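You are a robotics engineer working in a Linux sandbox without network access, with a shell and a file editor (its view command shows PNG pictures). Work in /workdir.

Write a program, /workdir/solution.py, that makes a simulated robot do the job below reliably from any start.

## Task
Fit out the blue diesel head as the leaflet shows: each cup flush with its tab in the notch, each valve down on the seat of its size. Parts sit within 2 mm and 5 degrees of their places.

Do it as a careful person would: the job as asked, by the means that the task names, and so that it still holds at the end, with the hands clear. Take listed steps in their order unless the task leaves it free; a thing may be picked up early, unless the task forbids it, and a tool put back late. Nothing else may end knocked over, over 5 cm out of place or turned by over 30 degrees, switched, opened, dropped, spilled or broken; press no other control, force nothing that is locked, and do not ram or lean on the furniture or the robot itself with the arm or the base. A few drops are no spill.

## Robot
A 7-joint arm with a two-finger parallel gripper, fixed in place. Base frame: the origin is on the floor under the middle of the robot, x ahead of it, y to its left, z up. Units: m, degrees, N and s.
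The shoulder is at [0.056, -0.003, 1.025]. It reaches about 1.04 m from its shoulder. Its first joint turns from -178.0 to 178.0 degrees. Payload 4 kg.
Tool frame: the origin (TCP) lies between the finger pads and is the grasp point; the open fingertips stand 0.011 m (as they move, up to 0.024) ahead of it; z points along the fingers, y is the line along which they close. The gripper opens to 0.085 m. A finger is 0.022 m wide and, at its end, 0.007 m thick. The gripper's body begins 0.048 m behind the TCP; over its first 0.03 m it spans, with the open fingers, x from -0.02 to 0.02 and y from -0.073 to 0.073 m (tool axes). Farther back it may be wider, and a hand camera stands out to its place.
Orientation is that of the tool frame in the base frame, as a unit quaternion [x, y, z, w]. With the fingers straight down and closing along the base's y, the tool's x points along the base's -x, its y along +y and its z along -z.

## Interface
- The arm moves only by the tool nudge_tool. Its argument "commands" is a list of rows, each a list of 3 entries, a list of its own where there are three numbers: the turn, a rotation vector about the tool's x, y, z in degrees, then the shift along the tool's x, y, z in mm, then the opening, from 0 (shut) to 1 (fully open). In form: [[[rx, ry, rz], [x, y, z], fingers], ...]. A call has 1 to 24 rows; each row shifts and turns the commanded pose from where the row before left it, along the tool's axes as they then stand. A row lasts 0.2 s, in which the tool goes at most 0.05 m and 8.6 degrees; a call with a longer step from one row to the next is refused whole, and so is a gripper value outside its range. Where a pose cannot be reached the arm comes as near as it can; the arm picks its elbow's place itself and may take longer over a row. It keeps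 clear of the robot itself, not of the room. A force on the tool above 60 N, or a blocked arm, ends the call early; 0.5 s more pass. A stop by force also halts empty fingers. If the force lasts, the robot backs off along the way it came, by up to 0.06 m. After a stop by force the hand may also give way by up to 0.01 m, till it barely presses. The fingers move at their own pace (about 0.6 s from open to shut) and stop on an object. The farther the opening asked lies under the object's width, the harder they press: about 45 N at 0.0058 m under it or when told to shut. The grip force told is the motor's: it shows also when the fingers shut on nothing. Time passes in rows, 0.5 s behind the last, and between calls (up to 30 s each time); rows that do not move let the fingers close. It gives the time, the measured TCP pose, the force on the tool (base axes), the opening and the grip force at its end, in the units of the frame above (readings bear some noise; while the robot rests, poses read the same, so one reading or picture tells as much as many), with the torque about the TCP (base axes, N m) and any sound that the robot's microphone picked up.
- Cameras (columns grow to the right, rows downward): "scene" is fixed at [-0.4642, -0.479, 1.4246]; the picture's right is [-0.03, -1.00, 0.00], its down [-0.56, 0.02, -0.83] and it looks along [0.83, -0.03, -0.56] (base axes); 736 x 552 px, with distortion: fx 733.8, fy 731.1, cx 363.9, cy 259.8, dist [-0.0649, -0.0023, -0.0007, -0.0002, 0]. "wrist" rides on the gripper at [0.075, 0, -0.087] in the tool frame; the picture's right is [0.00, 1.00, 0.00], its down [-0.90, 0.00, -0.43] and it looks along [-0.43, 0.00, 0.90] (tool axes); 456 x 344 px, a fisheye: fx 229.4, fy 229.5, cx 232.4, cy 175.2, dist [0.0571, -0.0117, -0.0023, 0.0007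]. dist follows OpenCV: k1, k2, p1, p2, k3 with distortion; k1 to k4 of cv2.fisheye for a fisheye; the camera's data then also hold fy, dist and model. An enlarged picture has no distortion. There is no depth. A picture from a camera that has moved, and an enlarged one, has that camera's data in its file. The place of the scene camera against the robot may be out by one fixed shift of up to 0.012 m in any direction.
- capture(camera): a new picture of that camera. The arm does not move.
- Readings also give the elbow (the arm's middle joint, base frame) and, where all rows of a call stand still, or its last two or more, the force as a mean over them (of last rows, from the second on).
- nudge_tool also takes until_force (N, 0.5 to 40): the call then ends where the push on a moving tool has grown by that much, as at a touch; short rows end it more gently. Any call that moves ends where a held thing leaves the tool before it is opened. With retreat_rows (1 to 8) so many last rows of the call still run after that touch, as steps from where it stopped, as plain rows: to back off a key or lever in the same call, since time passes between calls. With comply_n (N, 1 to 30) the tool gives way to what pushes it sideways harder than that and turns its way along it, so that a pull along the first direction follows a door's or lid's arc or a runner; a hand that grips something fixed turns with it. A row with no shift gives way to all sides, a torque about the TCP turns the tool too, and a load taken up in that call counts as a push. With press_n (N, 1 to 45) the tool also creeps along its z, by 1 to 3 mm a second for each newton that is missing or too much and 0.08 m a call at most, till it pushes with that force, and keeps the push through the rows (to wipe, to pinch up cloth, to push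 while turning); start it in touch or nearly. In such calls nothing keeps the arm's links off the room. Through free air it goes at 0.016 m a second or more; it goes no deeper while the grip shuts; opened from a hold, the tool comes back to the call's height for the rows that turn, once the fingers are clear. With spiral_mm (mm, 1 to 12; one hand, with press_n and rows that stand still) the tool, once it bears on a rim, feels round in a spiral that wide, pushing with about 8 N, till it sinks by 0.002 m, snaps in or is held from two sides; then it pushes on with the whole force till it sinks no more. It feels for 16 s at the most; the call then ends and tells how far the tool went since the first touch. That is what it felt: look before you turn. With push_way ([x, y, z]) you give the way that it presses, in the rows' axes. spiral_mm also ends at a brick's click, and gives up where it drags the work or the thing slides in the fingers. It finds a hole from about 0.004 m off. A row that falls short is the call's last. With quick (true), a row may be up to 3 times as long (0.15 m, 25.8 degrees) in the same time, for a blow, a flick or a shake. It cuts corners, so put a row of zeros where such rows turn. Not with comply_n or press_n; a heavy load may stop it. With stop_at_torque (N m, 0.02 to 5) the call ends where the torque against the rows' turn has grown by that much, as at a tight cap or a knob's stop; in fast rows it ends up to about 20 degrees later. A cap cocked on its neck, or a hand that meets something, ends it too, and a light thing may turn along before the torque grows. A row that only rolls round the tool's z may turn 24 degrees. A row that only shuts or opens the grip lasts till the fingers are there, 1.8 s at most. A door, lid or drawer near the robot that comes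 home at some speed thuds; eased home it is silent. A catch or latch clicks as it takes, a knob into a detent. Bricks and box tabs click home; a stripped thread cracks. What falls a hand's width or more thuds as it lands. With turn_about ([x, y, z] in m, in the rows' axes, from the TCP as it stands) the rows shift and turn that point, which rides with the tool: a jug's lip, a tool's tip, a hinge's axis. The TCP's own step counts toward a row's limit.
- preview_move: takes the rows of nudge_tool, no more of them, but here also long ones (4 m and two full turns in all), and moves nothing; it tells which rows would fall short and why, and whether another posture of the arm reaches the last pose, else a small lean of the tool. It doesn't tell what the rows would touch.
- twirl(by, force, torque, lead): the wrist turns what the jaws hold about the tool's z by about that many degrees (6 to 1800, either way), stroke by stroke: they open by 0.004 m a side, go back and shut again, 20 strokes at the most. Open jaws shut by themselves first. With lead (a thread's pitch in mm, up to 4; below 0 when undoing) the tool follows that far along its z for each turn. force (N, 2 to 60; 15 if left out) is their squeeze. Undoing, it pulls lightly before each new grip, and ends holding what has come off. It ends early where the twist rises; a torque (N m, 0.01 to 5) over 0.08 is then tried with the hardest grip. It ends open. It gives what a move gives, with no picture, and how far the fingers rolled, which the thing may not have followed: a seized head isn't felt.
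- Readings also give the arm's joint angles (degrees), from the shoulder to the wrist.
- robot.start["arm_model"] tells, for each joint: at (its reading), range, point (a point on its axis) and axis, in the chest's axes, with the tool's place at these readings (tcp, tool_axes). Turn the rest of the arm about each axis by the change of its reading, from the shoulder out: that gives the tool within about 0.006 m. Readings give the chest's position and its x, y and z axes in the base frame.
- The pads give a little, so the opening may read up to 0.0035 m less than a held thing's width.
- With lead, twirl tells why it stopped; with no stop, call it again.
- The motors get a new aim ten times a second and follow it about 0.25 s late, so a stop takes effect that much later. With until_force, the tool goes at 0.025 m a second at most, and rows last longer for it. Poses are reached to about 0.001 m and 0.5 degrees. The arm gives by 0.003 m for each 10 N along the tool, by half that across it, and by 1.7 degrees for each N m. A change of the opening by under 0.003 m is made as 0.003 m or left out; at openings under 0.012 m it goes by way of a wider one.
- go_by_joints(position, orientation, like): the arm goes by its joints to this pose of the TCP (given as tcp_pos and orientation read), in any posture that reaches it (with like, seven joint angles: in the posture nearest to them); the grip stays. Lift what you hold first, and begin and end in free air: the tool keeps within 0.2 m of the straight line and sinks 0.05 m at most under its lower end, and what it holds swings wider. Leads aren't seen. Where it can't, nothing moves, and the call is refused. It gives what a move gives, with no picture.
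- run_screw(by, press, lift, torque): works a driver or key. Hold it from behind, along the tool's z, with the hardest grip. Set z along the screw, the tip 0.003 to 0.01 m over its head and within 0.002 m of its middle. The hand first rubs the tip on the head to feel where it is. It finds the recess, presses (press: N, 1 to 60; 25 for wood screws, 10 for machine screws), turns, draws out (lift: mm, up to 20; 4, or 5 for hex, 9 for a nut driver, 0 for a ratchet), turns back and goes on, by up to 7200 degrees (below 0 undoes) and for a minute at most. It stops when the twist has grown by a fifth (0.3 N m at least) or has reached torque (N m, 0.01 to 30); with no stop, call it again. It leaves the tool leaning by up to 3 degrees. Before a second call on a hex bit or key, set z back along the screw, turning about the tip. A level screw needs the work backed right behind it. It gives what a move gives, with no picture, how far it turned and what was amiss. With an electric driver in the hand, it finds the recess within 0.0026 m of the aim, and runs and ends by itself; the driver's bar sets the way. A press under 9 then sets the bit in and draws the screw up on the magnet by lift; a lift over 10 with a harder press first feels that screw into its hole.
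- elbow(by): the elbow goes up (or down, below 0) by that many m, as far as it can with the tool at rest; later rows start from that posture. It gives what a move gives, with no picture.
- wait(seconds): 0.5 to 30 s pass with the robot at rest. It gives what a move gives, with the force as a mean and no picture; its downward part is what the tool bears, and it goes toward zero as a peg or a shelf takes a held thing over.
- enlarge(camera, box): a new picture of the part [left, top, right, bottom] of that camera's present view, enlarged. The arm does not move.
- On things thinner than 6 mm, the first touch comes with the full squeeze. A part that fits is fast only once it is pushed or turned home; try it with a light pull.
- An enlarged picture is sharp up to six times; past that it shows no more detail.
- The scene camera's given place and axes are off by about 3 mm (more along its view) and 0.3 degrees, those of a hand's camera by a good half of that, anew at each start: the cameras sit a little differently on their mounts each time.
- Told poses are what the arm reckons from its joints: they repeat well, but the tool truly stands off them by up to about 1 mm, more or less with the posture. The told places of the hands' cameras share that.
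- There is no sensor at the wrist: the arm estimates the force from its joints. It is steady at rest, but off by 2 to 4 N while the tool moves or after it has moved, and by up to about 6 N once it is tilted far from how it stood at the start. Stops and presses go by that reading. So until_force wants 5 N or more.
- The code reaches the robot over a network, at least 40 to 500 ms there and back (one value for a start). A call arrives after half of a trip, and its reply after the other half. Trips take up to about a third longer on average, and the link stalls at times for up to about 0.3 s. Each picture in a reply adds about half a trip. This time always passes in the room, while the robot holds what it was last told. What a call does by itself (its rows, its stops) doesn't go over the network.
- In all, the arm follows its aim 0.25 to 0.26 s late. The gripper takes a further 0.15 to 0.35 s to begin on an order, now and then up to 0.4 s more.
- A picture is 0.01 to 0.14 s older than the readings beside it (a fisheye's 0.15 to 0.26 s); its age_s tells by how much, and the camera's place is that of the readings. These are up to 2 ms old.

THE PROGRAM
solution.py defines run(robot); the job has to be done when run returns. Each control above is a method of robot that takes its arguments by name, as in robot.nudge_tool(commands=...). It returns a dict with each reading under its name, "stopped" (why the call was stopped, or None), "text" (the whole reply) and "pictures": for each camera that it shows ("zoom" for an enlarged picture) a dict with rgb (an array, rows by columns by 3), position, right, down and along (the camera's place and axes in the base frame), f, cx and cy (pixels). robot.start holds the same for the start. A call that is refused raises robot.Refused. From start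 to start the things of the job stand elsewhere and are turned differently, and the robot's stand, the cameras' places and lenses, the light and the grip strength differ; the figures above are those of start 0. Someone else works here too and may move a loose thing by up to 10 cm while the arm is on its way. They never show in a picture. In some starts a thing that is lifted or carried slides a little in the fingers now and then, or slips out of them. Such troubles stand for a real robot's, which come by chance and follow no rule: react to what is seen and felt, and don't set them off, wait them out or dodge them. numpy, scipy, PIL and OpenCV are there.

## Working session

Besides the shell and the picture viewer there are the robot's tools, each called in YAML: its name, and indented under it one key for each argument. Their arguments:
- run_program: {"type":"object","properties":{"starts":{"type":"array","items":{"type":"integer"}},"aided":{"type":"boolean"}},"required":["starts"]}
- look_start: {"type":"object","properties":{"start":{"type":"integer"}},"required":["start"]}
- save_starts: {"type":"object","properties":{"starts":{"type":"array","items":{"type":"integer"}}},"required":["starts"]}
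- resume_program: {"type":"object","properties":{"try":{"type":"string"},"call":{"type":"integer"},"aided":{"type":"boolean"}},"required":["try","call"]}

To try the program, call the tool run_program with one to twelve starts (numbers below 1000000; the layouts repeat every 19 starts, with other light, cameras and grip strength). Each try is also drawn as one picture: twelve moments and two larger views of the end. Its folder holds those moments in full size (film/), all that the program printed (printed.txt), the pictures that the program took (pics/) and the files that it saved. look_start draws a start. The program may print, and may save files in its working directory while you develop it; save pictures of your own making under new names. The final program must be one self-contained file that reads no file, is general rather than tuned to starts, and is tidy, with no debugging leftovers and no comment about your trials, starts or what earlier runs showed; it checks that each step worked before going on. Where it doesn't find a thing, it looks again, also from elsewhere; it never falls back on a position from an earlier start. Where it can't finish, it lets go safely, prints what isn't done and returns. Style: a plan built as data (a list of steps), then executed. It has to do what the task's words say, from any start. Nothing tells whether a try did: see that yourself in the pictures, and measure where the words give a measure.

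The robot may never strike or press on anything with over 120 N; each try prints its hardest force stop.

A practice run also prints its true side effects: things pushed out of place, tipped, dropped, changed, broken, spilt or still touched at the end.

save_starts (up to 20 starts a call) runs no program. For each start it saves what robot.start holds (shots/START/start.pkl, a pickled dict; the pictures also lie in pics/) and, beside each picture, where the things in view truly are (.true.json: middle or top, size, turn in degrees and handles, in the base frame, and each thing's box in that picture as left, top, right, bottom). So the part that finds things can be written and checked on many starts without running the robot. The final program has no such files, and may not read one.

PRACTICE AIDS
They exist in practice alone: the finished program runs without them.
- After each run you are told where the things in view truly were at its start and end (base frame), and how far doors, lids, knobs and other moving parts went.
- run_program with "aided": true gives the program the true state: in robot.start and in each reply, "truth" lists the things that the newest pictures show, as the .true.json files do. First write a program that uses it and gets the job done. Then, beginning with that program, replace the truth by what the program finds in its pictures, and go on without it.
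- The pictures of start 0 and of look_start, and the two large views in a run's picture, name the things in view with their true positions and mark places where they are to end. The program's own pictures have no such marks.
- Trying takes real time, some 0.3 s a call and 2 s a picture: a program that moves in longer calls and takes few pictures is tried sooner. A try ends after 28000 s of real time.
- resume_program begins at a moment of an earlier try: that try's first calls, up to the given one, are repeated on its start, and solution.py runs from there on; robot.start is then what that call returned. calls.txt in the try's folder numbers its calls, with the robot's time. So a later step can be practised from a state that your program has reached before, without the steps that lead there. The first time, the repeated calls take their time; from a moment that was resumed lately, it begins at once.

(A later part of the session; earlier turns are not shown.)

```bash
cd /workdir; cat src/c_head.py src/d_parts.py
```

```text
# ---------------------------------------------------------------- the head

def deck_pattern(x, y):
    holes = DRILLINGS + [(c, POCKET_Y, POCKET_RADIUS) for c in CYLINDERS] + [
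        (c + kind.place[0], SEAT_Y, kind.radius - 4 * MM) for c in CYLINDERS for kind in (LARGE, SMALL)]
    solid = np.ones(x.shape)
    for hole_x, hole_y, radius in holes:
        solid[np.hypot(x - hole_x, y - hole_y) < radius] = 0
    return solid, 1.0 * ((np.abs(x) < DECK_HALF[0] - 5 * MM) & (np.abs(y) < DECK_HALF[1] - 2 * MM))


def deck_outline(_frame):
    x, y = DECK_HALF
    parts = [arc(hole_x, hole_y, 0, radius - 0.12 * MM, 12 + int(radius / MM) * 2, 1)
             for hole_x, hole_y, radius in DRILLINGS]
    parts += [line((-0.9 * x, s * y, 0), (0.9 * x, s * y, 0), 30) for s in (-1, 1)]
    parts += [line((s * x, -0.75 * y, 0), (s * x, 0.75 * y, 0), 12) for s in (-1, 1)]
    return np.vstack(parts)


def spot_head(view, middle, half, yaws):
    """The head's rough pose from the pattern of its holes, and the score of that match."""
    chart = Chart(view, middle, half, 2.5 * MM if half > 0.3 else 1.5 * MM)
    score, yaw = chart.match(brightness(chart.rgb), deck_pattern, 0.15, yaws, 0.08)
    cell = np.unravel_index(np.argmax(score), score.shape)
    return level(chart.points[cell], yaw[cell]), score[cell]


# ---------------------------------------------------------------- the parts in pictures

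def cup_pattern(x, y):
    brass = (np.hypot(x, y) < CUP.radius) | ((x > 0) & (x < TAB_END) & (np.abs(y) < TAB_HALF))
    slot = np.hypot(x - SLOT_X, np.maximum(np.abs(y) - SLOT_HALF, 0)) < SLOT_RADIUS
    return 1.0 * (brass & ~slot), np.where(np.hypot(x, y) < 11 * MM, 3.0, np.hypot(x, y) < 20 * MM)


def flanks(frame, eye, radius, top, bottom, count):
    """The outline of an upright cylinder from the eye: its two sides and its lower end."""
    toward = carry(inverse(frame), eye)
    facing, far = bearing(toward), np.hypot(*toward[:2])
    if far < 1.5 * radius:
        return np.zeros((0, 7)), np.zeros((0, 7))
    half = np.degrees(np.arccos(radius / far))
    sides = [line(heading(facing + s * half) * radius - UP * top,
                  heading(facing + s * half) * radius - UP * bottom, count) for s in (-1, 1)]
    return np.vstack(sides), arc(0, 0, -bottom, radius, 24, 0, facing - 0.8 * half, facing + 0.8 * half)


def cup_outline(frame, eye):
    near, far = SLOT_X + SLOT_RADIUS, SLOT_X - SLOT_RADIUS
    return np.vstack([
        arc(0, 0, 0, CUP.face, 70, 0, 14, 346),
        arc(SLOT_X, SLOT_HALF, 0, 0.98 * SLOT_RADIUS, 10, 1, 0, 180),
        arc(SLOT_X, -SLOT_HALF, 0, 0.98 * SLOT_RADIUS, 10, 1, 180, 360),
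        line((near, -SLOT_HALF, 0), (near, SLOT_HALF, 0), 6, 1),
        line((far, SLOT_HALF, 0), (far, -SLOT_HALF, 0), 6, 1),
        line((15 * MM, -TAB_HALF, 0), (17.8 * MM, -TAB_HALF, 0), 6),
        line((17.8 * MM, TAB_HALF, 0), (15 * MM, TAB_HALF, 0), 6)])


def outline_of(kind, eye, whole):
    """What to fit of a part: its top face, and with `whole` also its body down to the end."""
    def outline(frame):
        top = cup_outline(frame, eye) if kind is CUP else arc(0, 0, 0, kind.face, 80)
        if not whole:
            return top
        if kind is CUP:
            return np.vstack([top, flanks(frame, eye, kind.radius, 0, kind.length, 1)[1]])
        return np.vstack([top, *flanks(frame, eye, STEM_RADIUS, 45 * MM, kind.length, 30)])
    return outline


def hull_of(kind, frame, margin):
    """Points round a part's top and round its lower end."""
    foot = kind.radius if kind is CUP else STEM_RADIUS
    return carry(frame, np.vstack([arc(0, 0, 0, kind.radius + margin, 12)[:, :3],
                                   arc(0, 0, -kind.length, foot + margin, 12)[:, :3]]))


def ring_score(chart, radius):
    """For each cell: how much of a circle round it runs along edges."""
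    root = np.sqrt(chart.rgb + 4)
    layers = cv2.GaussianBlur(np.dstack([root.mean(axis=2), root[..., 0] - root[..., 2]]), (0, 0), 0.7)
    down, right = np.gradient(layers, axis=(0, 1))
    norm = cv2.erode(chart.seen, np.ones((3, 3))) / (np.sum(right ** 2 + down ** 2, axis=2) + 0.2 ** 2)
    x, y = chart.grid(radius + 4 * chart.cell)
    ring = np.exp(-0.5 * ((np.hypot(x, y) - radius) / (0.6 * chart.cell)) ** 2)
    wave = ring / ring.sum() * np.exp(2j * np.arctan2(y, x))
    return (cv2.filter2D(np.sum(right ** 2 - down ** 2, axis=2) * norm, -1, wave.real)
            + cv2.filter2D(np.sum(2 * right * down, axis=2) * norm, -1, wave.imag))


def spot_parts(view, kind, middle, half):
    """Likely upright parts with their tops at the height of `middle`, the likeliest first."""
    chart = Chart(view, middle, half + 25 * MM, float(np.clip(view.pixel_size(middle), 0.7 * MM, 1.4 * MM)))
    if kind is CUP:
        brass = np.sqrt(chart.rgb + 4) @ np.array([0.5, 1.0, -1.0], np.float32)
        score, yaw = chart.match(brass, cup_pattern, 20 * MM, np.arange(0, 360, 10), 0.4, 0.8)
        score[cv2.blur(warmth(chart.rgb), (9, 9)) < 0.1] = 0
    else:
        score = ring_score(chart, kind.face)
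        score[cv2.blur(warmth(chart.rgb), (13, 13)) > 0.22] = 0
        yaw = 0 * score
    return [(level(chart.points[cell], yaw[cell]), score[cell])
            for cell in chart.peaks(score, 0.66 if kind is CUP else 0.55, 15 * MM)]
```

```bash
cd /workdir; cat src/e_hand.py
```

```text
# ---------------------------------------------------------------- the hand

FULL_OPENING = 85 * MM
FINGERTIP = 24 * MM
FLIP = turn("x", 180)
WRIST_TURN = 160    # the hand may turn this far either way from having its camera face outward


class Trouble(Exception):
    """A step did not work out."""


def stance(position, yaw, lean=0.0):
    """A tool pose: fingers down, the camera toward `yaw`, the fingers leaning away from it."""
    return level(position, yaw) @ FLIP @ turn("y", -lean)


def yaw_of(tool):
    return bearing(tool[:3, 1]) + 90


def hand_blocks(width):
    """The hand as blocks of points in the tool frame: fingers, links, body, camera, rear box."""
    gap = width / 2 / MM
    spans = [((-11, s * gap, -14), (11, s * (gap + 10), 24)) for s in (-1, 1)]
    spans += [((-14, s * gap, -26), (14, s * (gap + 33), -9)) for s in (-1, 1)]
    spans += [((-20, -70, -85), (20, 70, -26)), ((-38, -38, -150), (38, 38, -80)),
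              ((-53, -16, -125), (-30, 16, -82)), ((62, -15, -120), (100, 15, -79)),
              ((38, -47, -170), (80, 47, -120))]
    return [np.stack(np.meshgrid(*np.linspace(low, high, 5).T), -1).reshape(-1, 3) * MM for low, high in spans]


class Hand:
    """The arm with its gripper and cameras, moved by poses in the base frame."""

    def __init__(self, robot):
        self.robot = robot
        self.mount = np.eye(4)
        self.opening = 1.0
        self.note(robot.start)
        model, chest = robot.start["arm_model"], np.array(robot.start["chest position"])
        joints = np.array(model["point"]) + chest
        self.shoulder = np.r_[joints[0, :2], joints[1, 2]]
        self.span = np.linalg.norm(joints[3] - joints[1]) + np.linalg.norm(joints[5] - joints[3])
        self.wrist = np.linalg.norm(np.array(model["tcp"]) + chest - joints[5])
        self.lens = robot.start["pictures"]["wrist"]
        self.camera = inverse(self.pose) @ View(self.lens).told

    def note(self, reply):
        self.reply = reply
        self.pose = pose(reply["tcp_pos"], Rotation.from_quat(reply["orientation"]).as_matrix())
        self.width = reply["width"]
        return reply

    # reach

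    def outward(self, point):
        return bearing(point - self.shoulder)

    def swing(self, tool):
        return wrap(yaw_of(tool) - self.outward(tool[:3, 3] - self.wrist * tool[:3, 2]))

    def slack(self, tool):
        """How much farther out the wrist could go at this height."""
        wrist = tool[:3, 3] - self.wrist * tool[:3, 2] - self.shoulder
        return np.sqrt(max((self.span - 8 * MM) ** 2 - wrist[2] ** 2, 0)) - np.hypot(*wrist[:2])

    def reaches(self, tool):
        return self.slack(tool) >= 0 and abs(self.swing(tool)) <= WRIST_TURN

    def drawn_in(self, tool):
        """The pose, brought in toward the shoulder as far as the arm's length asks."""
        for _ in range(3):
            tool = pose(heading(self.outward(tool[:3, 3])) * min(self.slack(tool), 0)) @ tool
        return tool

    # motion

    def send(self, rows, **options):
        """Run rows of (turn, shift); tells whether they all ran."""
        rows = [[[float(v) for v in spin], [float(v) for v in shift], self.opening] for spin, shift in rows]
        for first in range(0, len(rows), 24):
            if self.note(self.robot.nudge_tool(commands=rows[first:first + 24], **options))["stopped"]:
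                return False
        return True

    def rest(self, count=1, **options):
        return self.send([(np.zeros(3), np.zeros(3))] * count, **options)

    def path(self, start, goal, step):
        """Poses along a straight line, turning the way round that the wrist allows."""
        swing = self.swing(goal) - self.swing(start)
        spin = swing + wrap(yaw_of(goal) - yaw_of(start) - swing)
        rest = untwist(inverse(start) @ turn("z", -spin) @ goal)[3:]
        way = goal[:3, 3] - start[:3, 3]
        count = int(max(np.linalg.norm(way) / step, (abs(spin) + np.degrees(np.linalg.norm(rest))) / 7)) + 1
        return [pose(start[:3, 3] + share * way,
                     (turn("z", share * spin) @ start @ twist(np.r_[0, 0, 0, share * rest]))[:3, :3])
                for share in np.arange(1, count + 1) / count]

    def follow(self, poses, **options):
        steps = [untwist(inverse(a) @ b) for a, b in zip([self.pose] + poses, poses + poses[-1:])]
        return self.send([(np.degrees(step[3:]), step[:3] / MM) for step in steps], **options)

    def move(self, goal, step=25 * MM, **options):
        return self.follow(self.path(self.pose, goal, step), **options)

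    def shift(self, way, step, **options):
        return self.move(pose(way) @ self.pose, step, **options)

    def travel(self, goal, height):
        """Rise to that height, cross over and come down to the goal."""
        stops = [self.pose] + [self.drawn_in(lifted(end, max(height - end[2, 3], 0)))
                               for end in (self.pose, goal)] + [goal]
        poses = []
        for leg, (start, end) in enumerate(zip(stops, stops[1:])):
            if leg == 1:
                poses += [self.drawn_in(p) for p in self.path(start, end, 28 * MM)]
            elif not np.allclose(start, end, atol=1e-4):
                poses += self.path(start, end, 20 * MM)
        if not self.follow(poses):
            raise Trouble("the arm was stopped on its way: " + self.reply["stopped"])

    def settle(self, goal, point, within):
        """Creep till a point of the tool frame stands over its goal; the joints move in small jerks."""
        for _ in range(4):
            miss = carry(goal, point) - carry(self.pose, point)
            skew = np.degrees(np.linalg.norm(untwist(inverse(self.pose) @ goal)[3:]))
            if np.hypot(*miss[:2]) < within and abs(miss[2]) < 1.2 * MM and skew < 0.45:
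                return
            if skew < 0.35:
                self.shift(0.7 * miss, 4 * MM)
            else:
                self.move(goal, 4 * MM)

    def set_jaws(self, width):
        self.opening = float(np.clip(width / FULL_OPENING, 0, 1))
        self.rest()

    # sight

    def masked(self, picture):
        view = View(picture, self.mount)
        view.bare = view.free.copy()
        for block in hand_blocks(self.width)[:5]:
            view.hide(carry(self.pose, block))
        return view

    def glance(self):
        """The hand camera's whole picture."""
        return self.masked(self.robot.capture(camera="wrist")["pictures"]["wrist"])

    def study(self, points):
        """An enlarged picture of these points from the hand camera."""
        view = View(self.lens)
        view.pose = self.pose @ self.camera @ self.mount
        pixels, size = view.project(points), np.array(view.free.shape[::-1])
        low, high = np.clip(pixels.min(axis=0), 0, size), np.clip(pixels.max(axis=0), 0, size)
        half = np.clip((high - low) / 2, 30, size / 2)
        middle = np.clip((low + high) / 2, half, size - half)
        box = [int(v) for v in np.r_[middle - half, middle + half]]
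        return self.masked(self.robot.enlarge(camera="wrist", box=box)["pictures"]["zoom"])

    def lookout(self, point, height, swing=-140, lean=15):
        """A pose at that height from which the camera looks down on the point, past the fingers."""
        tool = stance((0, 0, height), self.outward(point) + swing, lean)
        eye = carry(tool, self.camera[:3, 3])
        over = point + heading(yaw_of(tool)) * 0.3 * (eye[2] - point[2])
        return self.drawn_in(pose((over - eye) * (1, 1, 0)) @ tool)
```

```bash
cd /workdir; cat src/f_job.py src/z_dev.py; cat dev/lib.py dev/build.sh dev/show.py dev/pics.py
```

```text
# ---------------------------------------------------------------- the job

class Job:
    def __init__(self, robot):
        self.robot = robot
        self.hand = Hand(robot)
        self.head = None
        self.sighted = {}

    @property
    def deck(self):
        return self.head[2, 3]

    @property
    def bench(self):
        return self.deck - DECK_OVER_BENCH

    def travel(self, goal, held=None):
        self.hand.travel(goal, self.deck + 50 * MM + (held.length - 15 * MM if held else 0))

    # the head

    def find_head(self):
        hand, height = self.hand, BENCH_HEIGHT + DECK_OVER_BENCH
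        scene = View(self.robot.start["pictures"]["scene"])
        middle = scene.eye + scene.pose[:3, 2] * (height - scene.eye[2]) / scene.pose[2, 2]
        self.head, score = spot_head(scene, middle, 0.6, np.arange(0, 360, 4))
        if score < 0.5:
            raise Trouble("the head was not found")
        for kind in (CUP, LARGE, SMALL):
            self.sighted[kind] = self.spot(scene, kind, self.head[:3, 3], 0.45)
        self.travel(hand.lookout(self.head[:3, 3], self.deck + 0.08))
        view = hand.glance()
        self.head, score = spot_head(view, self.head[:3, 3], 0.2, bearing(self.head[:3, 0]) + np.arange(-6, 7, 2))
        self.head, share = fit_outline(view, deck_outline, self.head, (3, 3, 5, 0.3, 0.3, 2), 4 * MM)
        log("head", desc(self.head), score, share)

    def calibrate(self):
        """Find how the hand camera sits on its mount, from views of the deck with the hand turned."""
        hand, seen = self.hand, []
        for swing, lean in ((-150, 25), (-100, 0), (-30, 0), (-80, 20), (-150, 5)):
            self.travel(hand.lookout(self.head[:3, 3], self.deck + 0.07, swing, lean))
            view = hand.study(carry(self.head, corners((-0.09, -0.055, 0), (0.09, 0.055, 0))))
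            head, share = fit_outline(view, deck_outline, self.head, (4, 4, 4, 1, 1, 1), 6 * MM)
            log("cal", desc(head), share)
            if share > 0.6:
                seen.append((view.told, inverse(view.pose) @ head))
        if len(seen) < 3:
            raise Trouble("the deck could not be measured")
        rough = self.head
        spread = np.r_[[0.4 * MM] * 3, [np.radians(0.06)] * 3]
        play = np.r_[[1.5 * MM] * 3, [np.radians(0.2)] * 3]

        def misses(state):
            mount, head = twist(state[:6]), rough @ twist(state[6:])
            return np.concatenate([state[:6] / play] + [
                untwist(inverse(head) @ told @ mount @ relative) / spread for told, relative in seen])

        result = least_squares(misses, np.zeros(12), x_scale=1e-3, loss="soft_l1", f_scale=2)
        hand.mount, self.head = twist(result.x[:6]), rough @ twist(result.x[6:])
        log("mount", result.x[:3] / MM, np.degrees(result.x[3:6]), desc(self.head), np.round(result.fun[6:], 1))

    def feel_deck(self):
        """Touch the deck with the fingertips: the pictures leave its height least sure."""
        hand = self.hand
        spot = carry(self.head, (CYLINDERS[2] / 2, POCKET_Y - 3 * MM, FINGERTIP + 8 * MM))
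        hand.set_jaws(0)
        self.travel(stance(spot, hand.outward(spot) - 150))
        if hand.shift(-UP * 14 * MM, 0.7 * MM, until_force=5):
            raise Trouble("the deck was not felt where it was seen")
        rise = hand.pose[2, 3] - FINGERTIP - self.deck
        log("felt", rise / MM, hand.reply["force"])
        self.head = lifted(self.head, rise)
        hand.mount = inverse(hand.camera) @ pose((0, 0, -rise)) @ hand.camera @ hand.mount
        hand.shift(UP * 20 * MM, 10 * MM)

    def over_head(self, point, margin=0.0):
        return bool(np.all(np.abs(carry(inverse(self.head), point)[:2]) < np.array(DECK_HALF) + margin))

    def place_of(self, kind, cylinder, head):
        return head @ level((CYLINDERS[cylinder] + kind.place[0], kind.place[1], 0), 90)

    # finding parts

    def spot(self, view, kind, middle, half):
        """Likely parts of a kind that wait on the bench, before or beside the head."""
        middle = np.r_[middle[:2], self.bench + kind.stands]
        found = [(frame, score) for frame, score in spot_parts(view, kind, middle, half)
                 if not self.over_head(frame[:3, 3], 15 * MM)
                 and carry(inverse(self.head), frame[:3, 3])[1] > -DECK_HALF[1]]
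        log("spot", kind.name, [(np.round(f[:2, 3], 3).tolist(), round(float(s), 2)) for f, s in found[:8]])
        return [frame for frame, _ in found[:6]]

    def measure(self, kind, guess):
        """The exact pose of an upright part near the guess, or None if none is there."""
        view = self.hand.study(carry(guess, arc(0, 0, 0, 32 * MM, 8)[:, :3]))
        for frame, score in spot_parts(view, kind, guess[:3, 3], 12 * MM)[:2]:
            frame, share = fit_outline(view, outline_of(kind, view.eye, False), frame,
                                       (2, 2, 0.5, 0.3, 0.3, 10 if kind is CUP else 0), 1.5 * MM)
            log("measure", kind.name, desc(frame), score, share)
            if share > 0.65 and np.linalg.norm(frame[:3, 3] - guess[:3, 3]) < 20 * MM:
                return frame
        return None

    def search_places(self, kind):
        """Where to look: where the kind was sighted, then what the scene camera shows, then all along."""
        yield from [frame[:3, 3] for frame in self.sighted[kind][:3]]
        scene = View(self.robot.capture(camera="scene")["pictures"]["scene"])
        yield from [frame[:3, 3] for frame in self.spot(scene, kind, self.head[:3, 3], 0.45)[:3]]
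        for x, y in ((0, 0.15), (-0.18, 0.15), (0.18, 0.15), (0.22, 0.02), (-0.22, 0.02)):
            yield carry(self.head, (x, y, kind.stands - DECK_OVER_BENCH))

    def find(self, kind):
        hand = self.hand
        for point in self.search_places(kind):
            self.travel(hand.lookout(point, self.deck + 0.09))
            view = hand.glance()
            near = {other: self.spot(view, other, point, 0.2) for other in (CUP, LARGE, SMALL)}
            for guess in sorted(near[kind][:3], key=lambda frame: np.linalg.norm(frame[:3, 3] - point)):
                part = self.measure(kind, guess)
                if part is not None:
                    others = [(other, frame) for other in near for frame in near[other] if frame is not guess]
                    self.sighted[kind] = [frame for other, frame in others if other is kind]
                    return part, others
        raise Trouble(f"no {kind.name} was found")

    # gripping

    def clearance(self, tool, width, others):
        """The least distance between the hand and the things that stand about."""
        points = carry(tool, np.vstack(hand_blocks(width)))
        local = np.abs(carry(inverse(self.head), points)[:, :2])
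        gaps = [np.maximum(np.max(local - np.array(DECK_HALF) - 5 * MM, axis=1), points[:, 2] - self.deck),
                np.maximum(np.max(local - np.array(DECK_HALF) - 20 * MM, axis=1), points[:, 2] - self.bench - 14 * MM)]
        for kind, frame in others:
            away = np.linalg.norm(points[:, :2] - frame[:2, 3], axis=1)
            gaps.append(np.maximum(away - kind.radius, points[:, 2] - frame[2, 3]))
            if kind is not CUP:
                gaps.append(np.maximum(away - 34 * MM, points[:, 2] - self.bench - 40 * MM))
        return float(np.min(gaps))

    def choose_grip(self, kind, part, others, cylinders):
        """The best tool pose in the part's frame, and the cylinder that it then can go to."""
        hand, options = self.hand, []
        if kind is CUP:
            turns, leans = np.r_[-36:37:6, 144:217:6], (0, 8, 16, 24, 32, -8, -16, -24, -32)
        else:
            turns = hand.outward(part[:3, 3]) - bearing(part[:3, 0]) + np.array([-145, -130, -115, -100])
            leans = (20, 26)
        for angle in turns:
            for lean in leans:
                grip = stance((0, 0, 0), angle, lean) @ pose((0, 0, -(14 + 0.1 * abs(lean)) * MM))
                if not (hand.reaches(part @ grip) and hand.reaches(lifted(part @ grip, 45 * MM))):
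                    continue
                room = self.clearance(part @ grip, 2 * kind.radius + 12 * MM, others)
                cost = 0.1 * abs(lean) + max(12 - room / MM, 0) ** 2 + (0.03 * abs(wrap(angle - 10)) if kind is CUP else 0)
                fits = [c for c in cylinders if kind is not CUP or hand.reaches(
                    lifted(self.place_of(kind, c, self.head) @ grip, kind.length + 15 * MM))]
                if room > 2 * MM:
                    options.append((cost + (0 if fits else 40), angle, lean, room, grip, fits[0] if fits else None))
        if not options:
            raise Trouble(f"there is no room to grip the {kind.name}")
        best = min(options, key=lambda option: option[0])
        log("grip", best[:4], best[5])
        return best[4:]

    def pick(self, kind, part, grip):
        """Grip the part and lift it clear; gives its pose in the tool frame."""
        hand = self.hand
        hand.opening = (2 * kind.radius + 12 * MM) / FULL_OPENING
        self.travel(lifted(part @ grip, 35 * MM))
        now = self.measure(kind, part)
        if now is None:
            raise Trouble(f"the {kind.name} is no longer where it was")
        part = level(now[:3, 3], bearing((now if kind is CUP else part)[:3, 0]))
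        part[2, 3] = self.bench + kind.stands
        goal = part @ grip
        hand.move(lifted(goal, 16 * MM))
        if not hand.move(goal, 3 * MM, until_force=7):
            raise Trouble(f"the fingers met something beside the {kind.name}")
        hand.settle(goal, inverse(grip)[:3, 3], 0.7 * MM)
        held = inverse(hand.pose) @ part
        hand.set_jaws(0)
        log("gripped", hand.width, hand.reply["force"], held[:3, 3] / MM)
        if abs(hand.width - 2 * kind.radius + 1 * MM) > 3 * MM:
            raise Trouble(f"the {kind.name} is not between the fingers")
        hand.shift(UP * (20 * MM if kind is CUP else 45 * MM), 6 * MM)
        return held

    def in_hand(self, kind, held):
        """The part's pose in the tool frame, as the camera sees it now."""
        hand = self.hand
        if abs(hand.width - 2 * kind.radius + 1 * MM) > 3 * MM:
            raise Trouble(f"the {kind.name} has slipped out of the fingers")
        view = hand.study(hull_of(kind, hand.pose @ held, 10 * MM))
        view.free = view.bare
        whole = outline_of(kind, view.eye, True)

        def between_pads(frame):
            outline = whole(frame)
            across = carry(inverse(hand.pose) @ frame, outline[:, :3])[:, 1]
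            return outline[np.abs(across - held[1, 3]) < kind.radius - 1.5 * MM]

        frame, share = fit_outline(view, between_pads, hand.pose @ held,
                                   (2, 2, 2, 2, 2, 3 if kind is CUP else 0), 2 * MM)
        new = inverse(hand.pose) @ frame
        log("in hand", kind.name, new[:3, 3] / MM, "moved", untwist(inverse(held) @ new)[:3] / MM, np.degrees(untwist(inverse(held) @ new)[3:]), share, truth(hand))
        return new

    def head_here(self, kind, place, part):
        """The head's pose as the camera sees it from here, so that the arm's own errors drop out."""
        view = self.hand.study(carry(self.head, corners((-0.06, -0.05, 0), (0.06, 0.062, 0))
                                     + (carry(inverse(self.head), place[:3, 3])[0], 0, 0)))
        view.hide(hull_of(kind, part, 2 * MM))
        head, share = fit_outline(view, deck_outline, self.head, (1.5, 1.5, 1, 0.1, 0.1, 0.2), 2.5 * MM)
        log("head here", (head[:3, 3] - self.head[:3, 3]) / MM, desc(head), share)
        return head if share > 0.5 else self.head

    def tool_for(self, kind, held, place):
        """The tool pose that brings the held part to that place."""
        if kind is CUP:
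            return place @ inverse(held)
        upright = level(place[:3, 3], 0) @ inverse(held)
        return level(place[:3, 3], self.hand.outward(place[:3, 3]) - 148 - yaw_of(upright)) @ inverse(held)

    def insert(self, kind, held, cylinder):
        hand = self.hand
        mouth = 0.0 if kind is CUP else -GUIDE_DEPTH
        place = self.place_of(kind, cylinder, self.head)
        self.travel(lifted(self.tool_for(kind, held, place), kind.length + 8 * MM), kind)
        held = self.in_hand(kind, held)
        place = self.place_of(kind, cylinder, self.head_here(kind, place, hand.pose @ held))
        home = self.tool_for(kind, held, place)
        foot = carry(held, -UP * kind.length)
        hand.move(lifted(home, kind.length + mouth + 3 * MM), 8 * MM)
        hand.settle(lifted(home, kind.length + mouth + 2 * MM), foot, 0.4 * MM)
        free_air = np.array(hand.reply["force"])
        log("settled", (carry(hand.pose, foot) - place[:3, 3]) / MM)

        def depth():
            return place[2, 3] + mouth - carry(hand.pose, foot)[2]

        ok = hand.shift(-UP * (5 * MM - depth()), 0.6 * MM, until_force=5)
        log("first", ok, depth() / MM, hand.reply["force"], (carry(hand.pose, foot) - place[:3, 3]) / MM)
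        if depth() < 3 * MM:
            hand.rest(4, press_n=8, spiral_mm=3, push_way=[float(v) for v in -hand.pose[2, :3]])
            log("spiral", depth() / MM, hand.reply["force"], (carry(hand.pose, foot) - place[:3, 3]) / MM, hand.reply["stopped"])
        if depth() < 3 * MM:
            raise Trouble(f"the {kind.name} does not go in")
        room = carry(hand.pose, hand_blocks(hand.width)[0])[:, 2].min() - place[2, 3] - 0.5 * MM
        if room > 1 * MM:
            ok = hand.shift(-UP * room, 3 * MM, until_force=8)
        log("down", ok, room / MM, depth() / MM, hand.reply["force"])
        for _ in range(4):
            push = (hand.reply["force"] - free_air) * (1, 1, 0)
            if np.linalg.norm(push) < 2:
                break
            hand.shift(push * 0.15 * MM, 1 * MM)
            log("ease", push, hand.reply["force"])
        log("release", (carry(hand.pose, foot) - place[:3, 3]) / MM, truth(hand))
        hand.set_jaws(2 * kind.radius + 10 * MM)
        log("released", hand.reply["force"], truth(hand))
        hand.shift(UP * 30 * MM, 10 * MM)

    def check(self, kind, cylinder):
        hand = self.hand
        place = self.place_of(kind, cylinder, self.head)
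        view = hand.study(carry(self.head, corners((-0.06, -0.05, 0), (0.06, 0.062, 0))
                                + (carry(inverse(self.head), place[:3, 3])[0], 0, 0)))
        head, share = fit_outline(view, deck_outline, self.head, (1.5, 1.5, 1, 0.1, 0.1, 0.2), 2.5 * MM)
        place = self.place_of(kind, cylinder, head)
        frame, fits = fit_outline(view, outline_of(kind, view.eye, False), place,
                                  (0.2, 0.2, 3, 0.5, 0.5, 3 if kind is CUP else 0), 3 * MM)
        off = untwist(inverse(place) @ frame)
        log("check", kind.name, cylinder, off[:3] / MM, np.degrees(off[3:]), share, fits)

    def set_down(self, kind, held, others):
        """Stand a cup on a free spot, turned so that it can be gripped the right way."""
        hand, options = self.hand, []
        want = bearing(self.head[:3, 1]) + 30
        for x in np.arange(-0.16, 0.1, 0.02):
            for y in (0.14, 0.16, 0.18):
                spot = carry(self.head, (x, y, kind.stands - DECK_OVER_BENCH))
                room = min([np.linalg.norm(f[:2, 3] - spot[:2]) - (0 if k is CUP else 0.04) for k, f in others] + [0.08])
                for yaw in want + np.arange(-90, 91, 15):
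                    tool = level(spot, yaw) @ inverse(held)
                    if hand.reaches(lifted(tool, 45 * MM)):
                        options.append((abs(yaw - want) / 1500 - room + 0.05 * np.hypot(x, y - 0.16), tool))
        tool = min(options, key=lambda option: option[0])[1]
        self.travel(lifted(tool, 12 * MM), kind)
        hand.shift(-UP * 15 * MM, 1 * MM, until_force=5)
        self.sighted[kind].insert(0, hand.pose @ held)
        hand.set_jaws(2 * kind.radius + 12 * MM)
        hand.shift(UP * 30 * MM, 10 * MM)

    def fit(self, kind, free):
        for _ in range(4):
            try:
                part, others = self.find(kind)
                grip, cylinder = self.choose_grip(kind, part, others, free)
                held = self.pick(kind, part, grip)
                if cylinder is None:
                    self.set_down(kind, self.in_hand(kind, held), others)
                    continue
                self.insert(kind, held, cylinder)
                self.check(kind, cylinder)
                free.remove(cylinder)
                return
            except Trouble as trouble:
                log("TROUBLE", trouble, self.hand.reply["time_s"])
                if "slipped" in str(trouble) or "stopped" in str(trouble) or "go in" in str(trouble):
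                    raise
                self.hand.set_jaws(0.05)


def run(robot):
    job = Job(robot)
    job.find_head()
    job.calibrate()
    job.feel_deck()
    try:
        for kind in (CUP, LARGE, SMALL):
            free = [0, 1, 2]
            for _ in range(3):
                job.fit(kind, free)
    except Trouble:
        job.hand.glance()
        job.robot.capture(camera="scene")
    job.travel(job.hand.lookout(carry(job.head, (0, 0.05, 0)), job.deck + 0.12))
    job.hand.glance()

# ---- development hooks
import pickle as _pk, os as _os
np.set_printoptions(precision=2, suppress=True, linewidth=200)
_S = dict(n=0, t=0.0, k=0, pic=None)
def desc(T): return '%s yaw %.2f tilt %.2f' % (np.round(T[:3, 3] * 1000, 2), bearing(T[:3, 0]), tilt_of(T))
def log(*a): print('[%d %.0fs]' % (_S['n'], _S['t']), *[('%.3f' % x if isinstance(x, (float, np.floating)) else x) for x in a])
def truth(hand):
    t = [x for x in (hand.reply.get('truth') or []) if 'block' not in x['name'] and 'leaflet' not in x['name']]
    if not t: return ''
    x = min(t, key=lambda x: np.linalg.norm(np.r_[x['centre'][:2], x['foot_top_z'][1]] - carry(hand.pose, (0, 0, 0.015))))
    return 'TRUE %s yaw %s tilt %s top %s' % (x['centre'], x['yaw'], x['tilt'], x['foot_top_z'][1])
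class _Rec:
    def __init__(s, r): s._r = r; s.start = r.start; s.Refused = r.Refused; s.f = open('calls.pkl', 'wb'); s.keep('start', {}, r.start)
    def keep(s, name, kw, rep):
        d = {k: v for k, v in rep.items() if k != 'pictures'}
        d['pictures'] = {c: dict(p, rgb=cv2.imencode('.png', np.asarray(p['rgb']))[1]) for c, p in (rep.get('pictures') or {}).items()}
        _pk.dump((_S['n'], name, kw, d), s.f); s.f.flush()
    def __getattr__(s, name):
        fn = getattr(s._r, name)
        def call(**kw):
            rep = fn(**kw); _S['n'] += 1; _S['t'] = rep.get('time_s', _S['t']); s.keep(name, kw, rep)
            t = rep.get('text', '')
            extra = [l for l in t.split('\n') if l.startswith(('out of reach', 'sound', 'heard')) or 'sound' in l or 'left the' in l or 'leaves' in l]
            if extra: log('NOTE', name, extra)
            return rep
        return call
_run = run
def run(robot): _run(_Rec(robot))
import glob, pickle, json, sys, time
sys.path.insert(0,'/workdir/dev')
from mont import mont
_src=''.join(open(f).read() for f in sorted(glob.glob('/workdir/src/[a-y]_*.py')))
exec(compile(_src,'src','exec'),globals())
np.set_printoptions(precision=4,suppress=True,linewidth=160)
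def draw(view,items,k=2):
    im=cv2.resize(np.clip(255*(view.rgb/255)**0.8,0,255).astype(np.uint8),None,fx=k,fy=k,interpolation=cv2.INTER_CUBIC)
    m=cv2.resize(view.free,None,fx=k,fy=k,interpolation=cv2.INTER_NEAREST)
    cs,_=cv2.findContours(1-m,cv2.RETR_LIST,cv2.CHAIN_APPROX_SIMPLE); cv2.drawContours(im,cs,-1,(0,255,255),1)
    for pts,col in items:
        for u,v in (view.project(pts)+0.5)*k-0.5:
            if abs(u)<1e4 and abs(v)<1e4: cv2.circle(im,(int(u*16),int(v*16)),16,col,-1,cv2.LINE_AA,4)
    return im[:,:,::-1].copy()
def desc(T): return '%s yaw %.2f tilt %.2f'%(np.round(T[:3,3]*1000,2),bearing(T[:3,0]),tilt_of(T))
def calls(run):
    d=glob.glob(f'/workdir/runs/{run}*')[0]; out=[]
    with open(d+'/calls.pkl','rb') as f:
        while True:
            try: n,name,kw,r=pickle.load(f)
            except Exception: break
            out.append((name,kw,r))
    return out
def pic(r,k=None):
    p=r['pictures'][k] if k else list(r['pictures'].values())[-1]
    return dict(p,rgb=cv2.imdecode(p['rgb'],1))
def toolpose(C,n):
    while 'tcp_pos' not in C[n][2]: n-=1
    r=C[n][2]; return pose(r['tcp_pos'],Rotation.from_quat(r['orientation']).as_matrix())
#!/bin/bash
cd /workdir
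if [ "$1" = final ]; then python3 dev/final.py; else cat src/[a-z]_*.py > solution.py; fi
python3 -m py_compile solution.py && wc -l solution.py
from lib import *
C=calls(sys.argv[1])
for n in range(int(sys.argv[2]),min(len(C),int(sys.argv[3])+1)):
    name,kw,r=C[n]
    k={a:b for a,b in kw.items() if a!='commands'}
    if 'commands' in kw: k['n']=len(kw['commands']); k['op']=round(kw['commands'][-1][2],2)
    T=toolpose(C,n)
    tr=[(t['name'][:3],t['centre'],t['yaw'],t['tilt']) for t in (r.get('truth') or []) if np.linalg.norm(np.array(t['centre'][:2])-T[:2,3])<0.025]
    print(n,name[:5],k,r.get('time_s'),r.get('tcp_pos',''),'yaw %.1f'%yaw_of(T),r.get('force',''),r.get('width',''),r.get('finger_force',''),(r.get('stopped') or '')[:60],tr)
from lib import *
C=calls(sys.argv[1]); ims=[]
for n in sys.argv[4:]:
    im=np.clip(255*(pic(C[int(n)][2])['rgb']/255.)**0.8,0,255).astype(np.uint8)[:,:,::-1].copy(); cv2.putText(im,n,(5,20),0,0.7,(0,255,0),2); ims.append(im)
mont(ims,'/workdir/pics/a.jpg',int(sys.argv[2]),int(sys.argv[3]))
```

```bash
cd /workdir; cat runs/008_start1/printed.txt | cut -c1-260 | sed -n 1,200p | grep -v "spot " | tail -60; cd dev; python3 pics.py 008_start1 2 456 145 168; cp ../pics/a.jpg ../pics/b.jpg
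```

```text
[67 114s] measure cup [ 131.68 -699.14  758.5 ] yaw 137.51 tilt 0.10 0.819 0.956
[70 119s] gripped 0.028 [-0.5, 1.3, -0.3] [-0.49  0.18 14.72]
[73 125s] in hand cup [-2.01  0.69 16.72] moved [-1.15 -1.45 -1.77] [-0.99  1.24 -0.88] 0.779 TRUE [0.362, -0.546, 0.872] yaw -137.0 tilt 0 top 0.881
[74 125s] head here [ 0.35 -0.23  0.22] [ 327.13 -621.73  855.12] yaw 44.98 tilt 0.12 0.860
[79 131s] settled [ 0.34 -0.36  1.22]
[80 134s] first True 2.984 [2.8, 0.8, 4.4] [ 0.34 -0.06 -2.98]
[81 137s] spiral 9.569 [0.5, -0.5, 1.7] [ 1.47 -0.14 -9.57] stopped in row 4: it sank and bears again, or is held from two sides; the commanded pose is now the measured one
[81 137s] down True -0.841 9.569 [0.5, -0.5, 1.7]
[81 137s] release [ 1.47 -0.14 -9.57] TRUE [0.361, -0.545, 0.856] yaw -135.0 tilt 1 top 0.865
[82 138s] released [-0.8, -0.1, 0.4] TRUE [0.361, -0.545, 0.846] yaw -136.0 tilt 0 top 0.855
[84 140s] check cup 2 [-0.11 -0.09 -0.49] [ 0.11 -0.07 -0.12] 0.871 1.000
[87 142s] measure large valve [ 314.5  -392.98  844.6 ] yaw 0.00 tilt 0.45 0.920 0.950
[87 142s] grip (18.37531027900061, np.float64(-187.07653242923044), 20, 0.007953358147920598) 0
[89 146s] measure large valve [ 313.84 -393.01  845.  ] yaw -0.00 tilt 0.61 0.883 0.838
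[93 152s] gripped 0.035 [-0.2, -0.4, 0.7] [-0.36  0.11 16.2 ]
[96 159s] in hand large valve [-2.37  1.06 18.43] moved [ 2.74  0.63 -1.41] [-0.52 -1.13 -0.  ] 0.800 TRUE [0.291, -0.673, 0.912] yaw -174.0 tilt 0 top 0.961
[97 159s] head here [ 0.58 -0.72 -0.  ] [ 327.36 -622.22  854.9 ] yaw 44.96 tilt 0.07 0.868
[102 166s] settled [  0.97  -0.37 -15.19]
[103 169s] first False 1.372 [0.7, 0.0, 0.3] [ -0.11   0.36 -19.37]
[104 186s] spiral 3.476 [2.3, 0.0, 7.5] [ -2.3   -1.26 -21.48] None
[105 188s] down False 65.925 4.076 [0.7, 0.2, 0.0]
[105 188s] release [ -4.    -3.09 -22.08] TRUE [0.285, -0.672, 0.886] yaw -174.0 tilt 4 top 0.937
[106 189s] released [0.2, -0.3, -0.1] TRUE [0.284, -0.674, 0.886] yaw -174.0 tilt 8 top 0.938
[108 191s] check large valve 0 [-0.06  0.13  2.09] [ 0.12 -0.31 -0.  ] 0.836 0.412
[111 194s] measure large valve [ 304.47 -469.61  843.62] yaw 0.00 tilt 0.02 0.932 0.900
[111 194s] grip (17.692629885576512, np.float64(-192.50401685271981), 20, 0.008038607582481065) 1
[113 198s] measure large valve [ 303.64 -469.39  845.01] yaw -0.00 tilt 0.74 0.871 0.875
[116 203s] gripped 0.035 [0.9, -0.1, 0.6] [-0.3  -0.24 15.87]
[119 209s] in hand large valve [-1.83  0.97 18.09] moved [ 2.41  0.71 -1.56] [-0.65 -1.38 -0.  ] 0.808 TRUE [0.346, -0.617, 0.911] yaw -163.0 tilt 1 top 0.96
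[120 209s] head here [ 0.8  -0.55  0.2 ] [ 327.58 -622.05  855.1 ] yaw 44.97 tilt 0.09 0.867
[125 215s] settled [  0.39   0.11 -16.96]
[126 218s] first True 1.542 [-0.7, -0.1, 4.4] [  0.21  -0.36 -19.54]
[127 235s] spiral 4.146 [2.2, 1.3, 6.7] [  0.22  -0.72 -22.15] None
[128 237s] down False 65.037 4.887 [0.3, 0.8, 0.5]
[128 237s] release [ -1.38  -3.03 -22.89] TRUE [0.344, -0.616, 0.886] yaw -167.0 tilt 4 top 0.937
[129 238s] released [0.1, 0.3, -0.3] TRUE [0.344, -0.619, 0.886] yaw -168.0 tilt 10 top 0.937
[131 240s] check large valve 1 [-0.04  0.12  2.11] [ 0.09 -0.09  0.  ] 0.872 0.400
[135 243s] measure large valve [ 227.83 -461.    844.58] yaw 0.00 tilt 0.24 0.935 0.887
[135 243s] grip (9.695501811527691, np.float64(-185.0027016048772), 20, 0.009225923250606125) 2
[137 247s] measure large valve [ 227.01 -460.46  844.67] yaw -0.00 tilt 0.48 0.886 0.875
[142 254s] gripped 0.035 [0.2, 0.1, -0.4] [ 0.02 -0.41 16.28]
[145 260s] in hand large valve [-2.15  1.14 18.07] moved [ 2.78  1.31 -0.94] [-0.77 -0.89 -0.  ] 0.773 TRUE [0.403, -0.559, 0.911] yaw -163.0 tilt 1 top 0.961
[146 260s] head here [ 0.64 -0.26  0.05] [ 327.42 -621.76  854.95] yaw 44.97 tilt 0.09 0.896
[151 267s] settled [ -0.55   0.06 -15.46]
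[152 271s] first False 1.256 [-1.0, -0.1, 0.2] [ -0.45   0.06 -19.26]
[153 288s] spiral 3.349 [0.6, -0.1, 5.3] [ -2.49  -2.89 -21.35] None
[154 290s] down False 65.817 3.529 [-0.7, -0.4, -0.1]
[154 290s] release [ -3.85  -2.19 -21.53] TRUE [0.396, -0.56, 0.886] yaw -162.0 tilt 3 top 0.936
[155 291s] released [-0.3, -0.2, -1.3] TRUE [0.361, -0.545, 0.846] yaw -136.0 tilt 0 top 0.855
[157 292s] check large valve 2 [-0.07  0.07  2.18] [ 0.1  -0.27  0.  ] 0.898 0.438
[160 295s] measure small valve [ 270.34 -426.55  846.68] yaw 0.00 tilt 0.67 0.890 0.775
[160 295s] grip (2.0, np.float64(-208.75872695655846), 20, 0.044768156161608084) 0
[162 298s] measure small valve [ 267.88 -425.2   847.57] yaw 0.00 tilt 0.21 0.740 0.875
[165 303s] gripped 0.028 [0.7, 0.1, -0.6] [ 0.54  0.39 16.19]
[168 310s] in hand small valve [ 2.49  0.99 11.12] moved [-2.83  2.25  4.09] [-1.01 -0.88 -0.  ] 0.559 TRUE [0.265, -0.704, 0.909] yaw -155.0 tilt 0 top 0.959
[169 310s] head here [ 0.58 -0.83  0.29] [ 327.35 -622.33  855.19] yaw 44.95 tilt 0.08 0.880
[174 316s] settled [  0.14  -0.71 -13.7 ]
[175 319s] first False -4.502 [-1.1, 1.1, 0.3] [  0.37  -0.33 -13.5 ]
[176 337s] spiral -1.002 [-0.7, -1.7, 6.8] [  3.03  -0.6  -17.  ] None
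[176 337s] TROUBLE the small valve does not go in 336.600
```

View /workdir/start0/pics/000_scene.png

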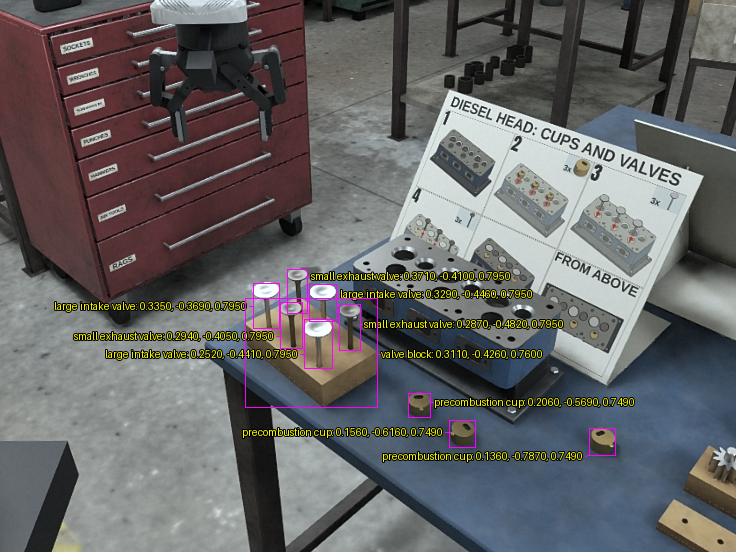

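```bash
cd /workdir/dev; python3 pics.py 008_start1 2 700 96 145 168 169
```

```text
(no output)
```

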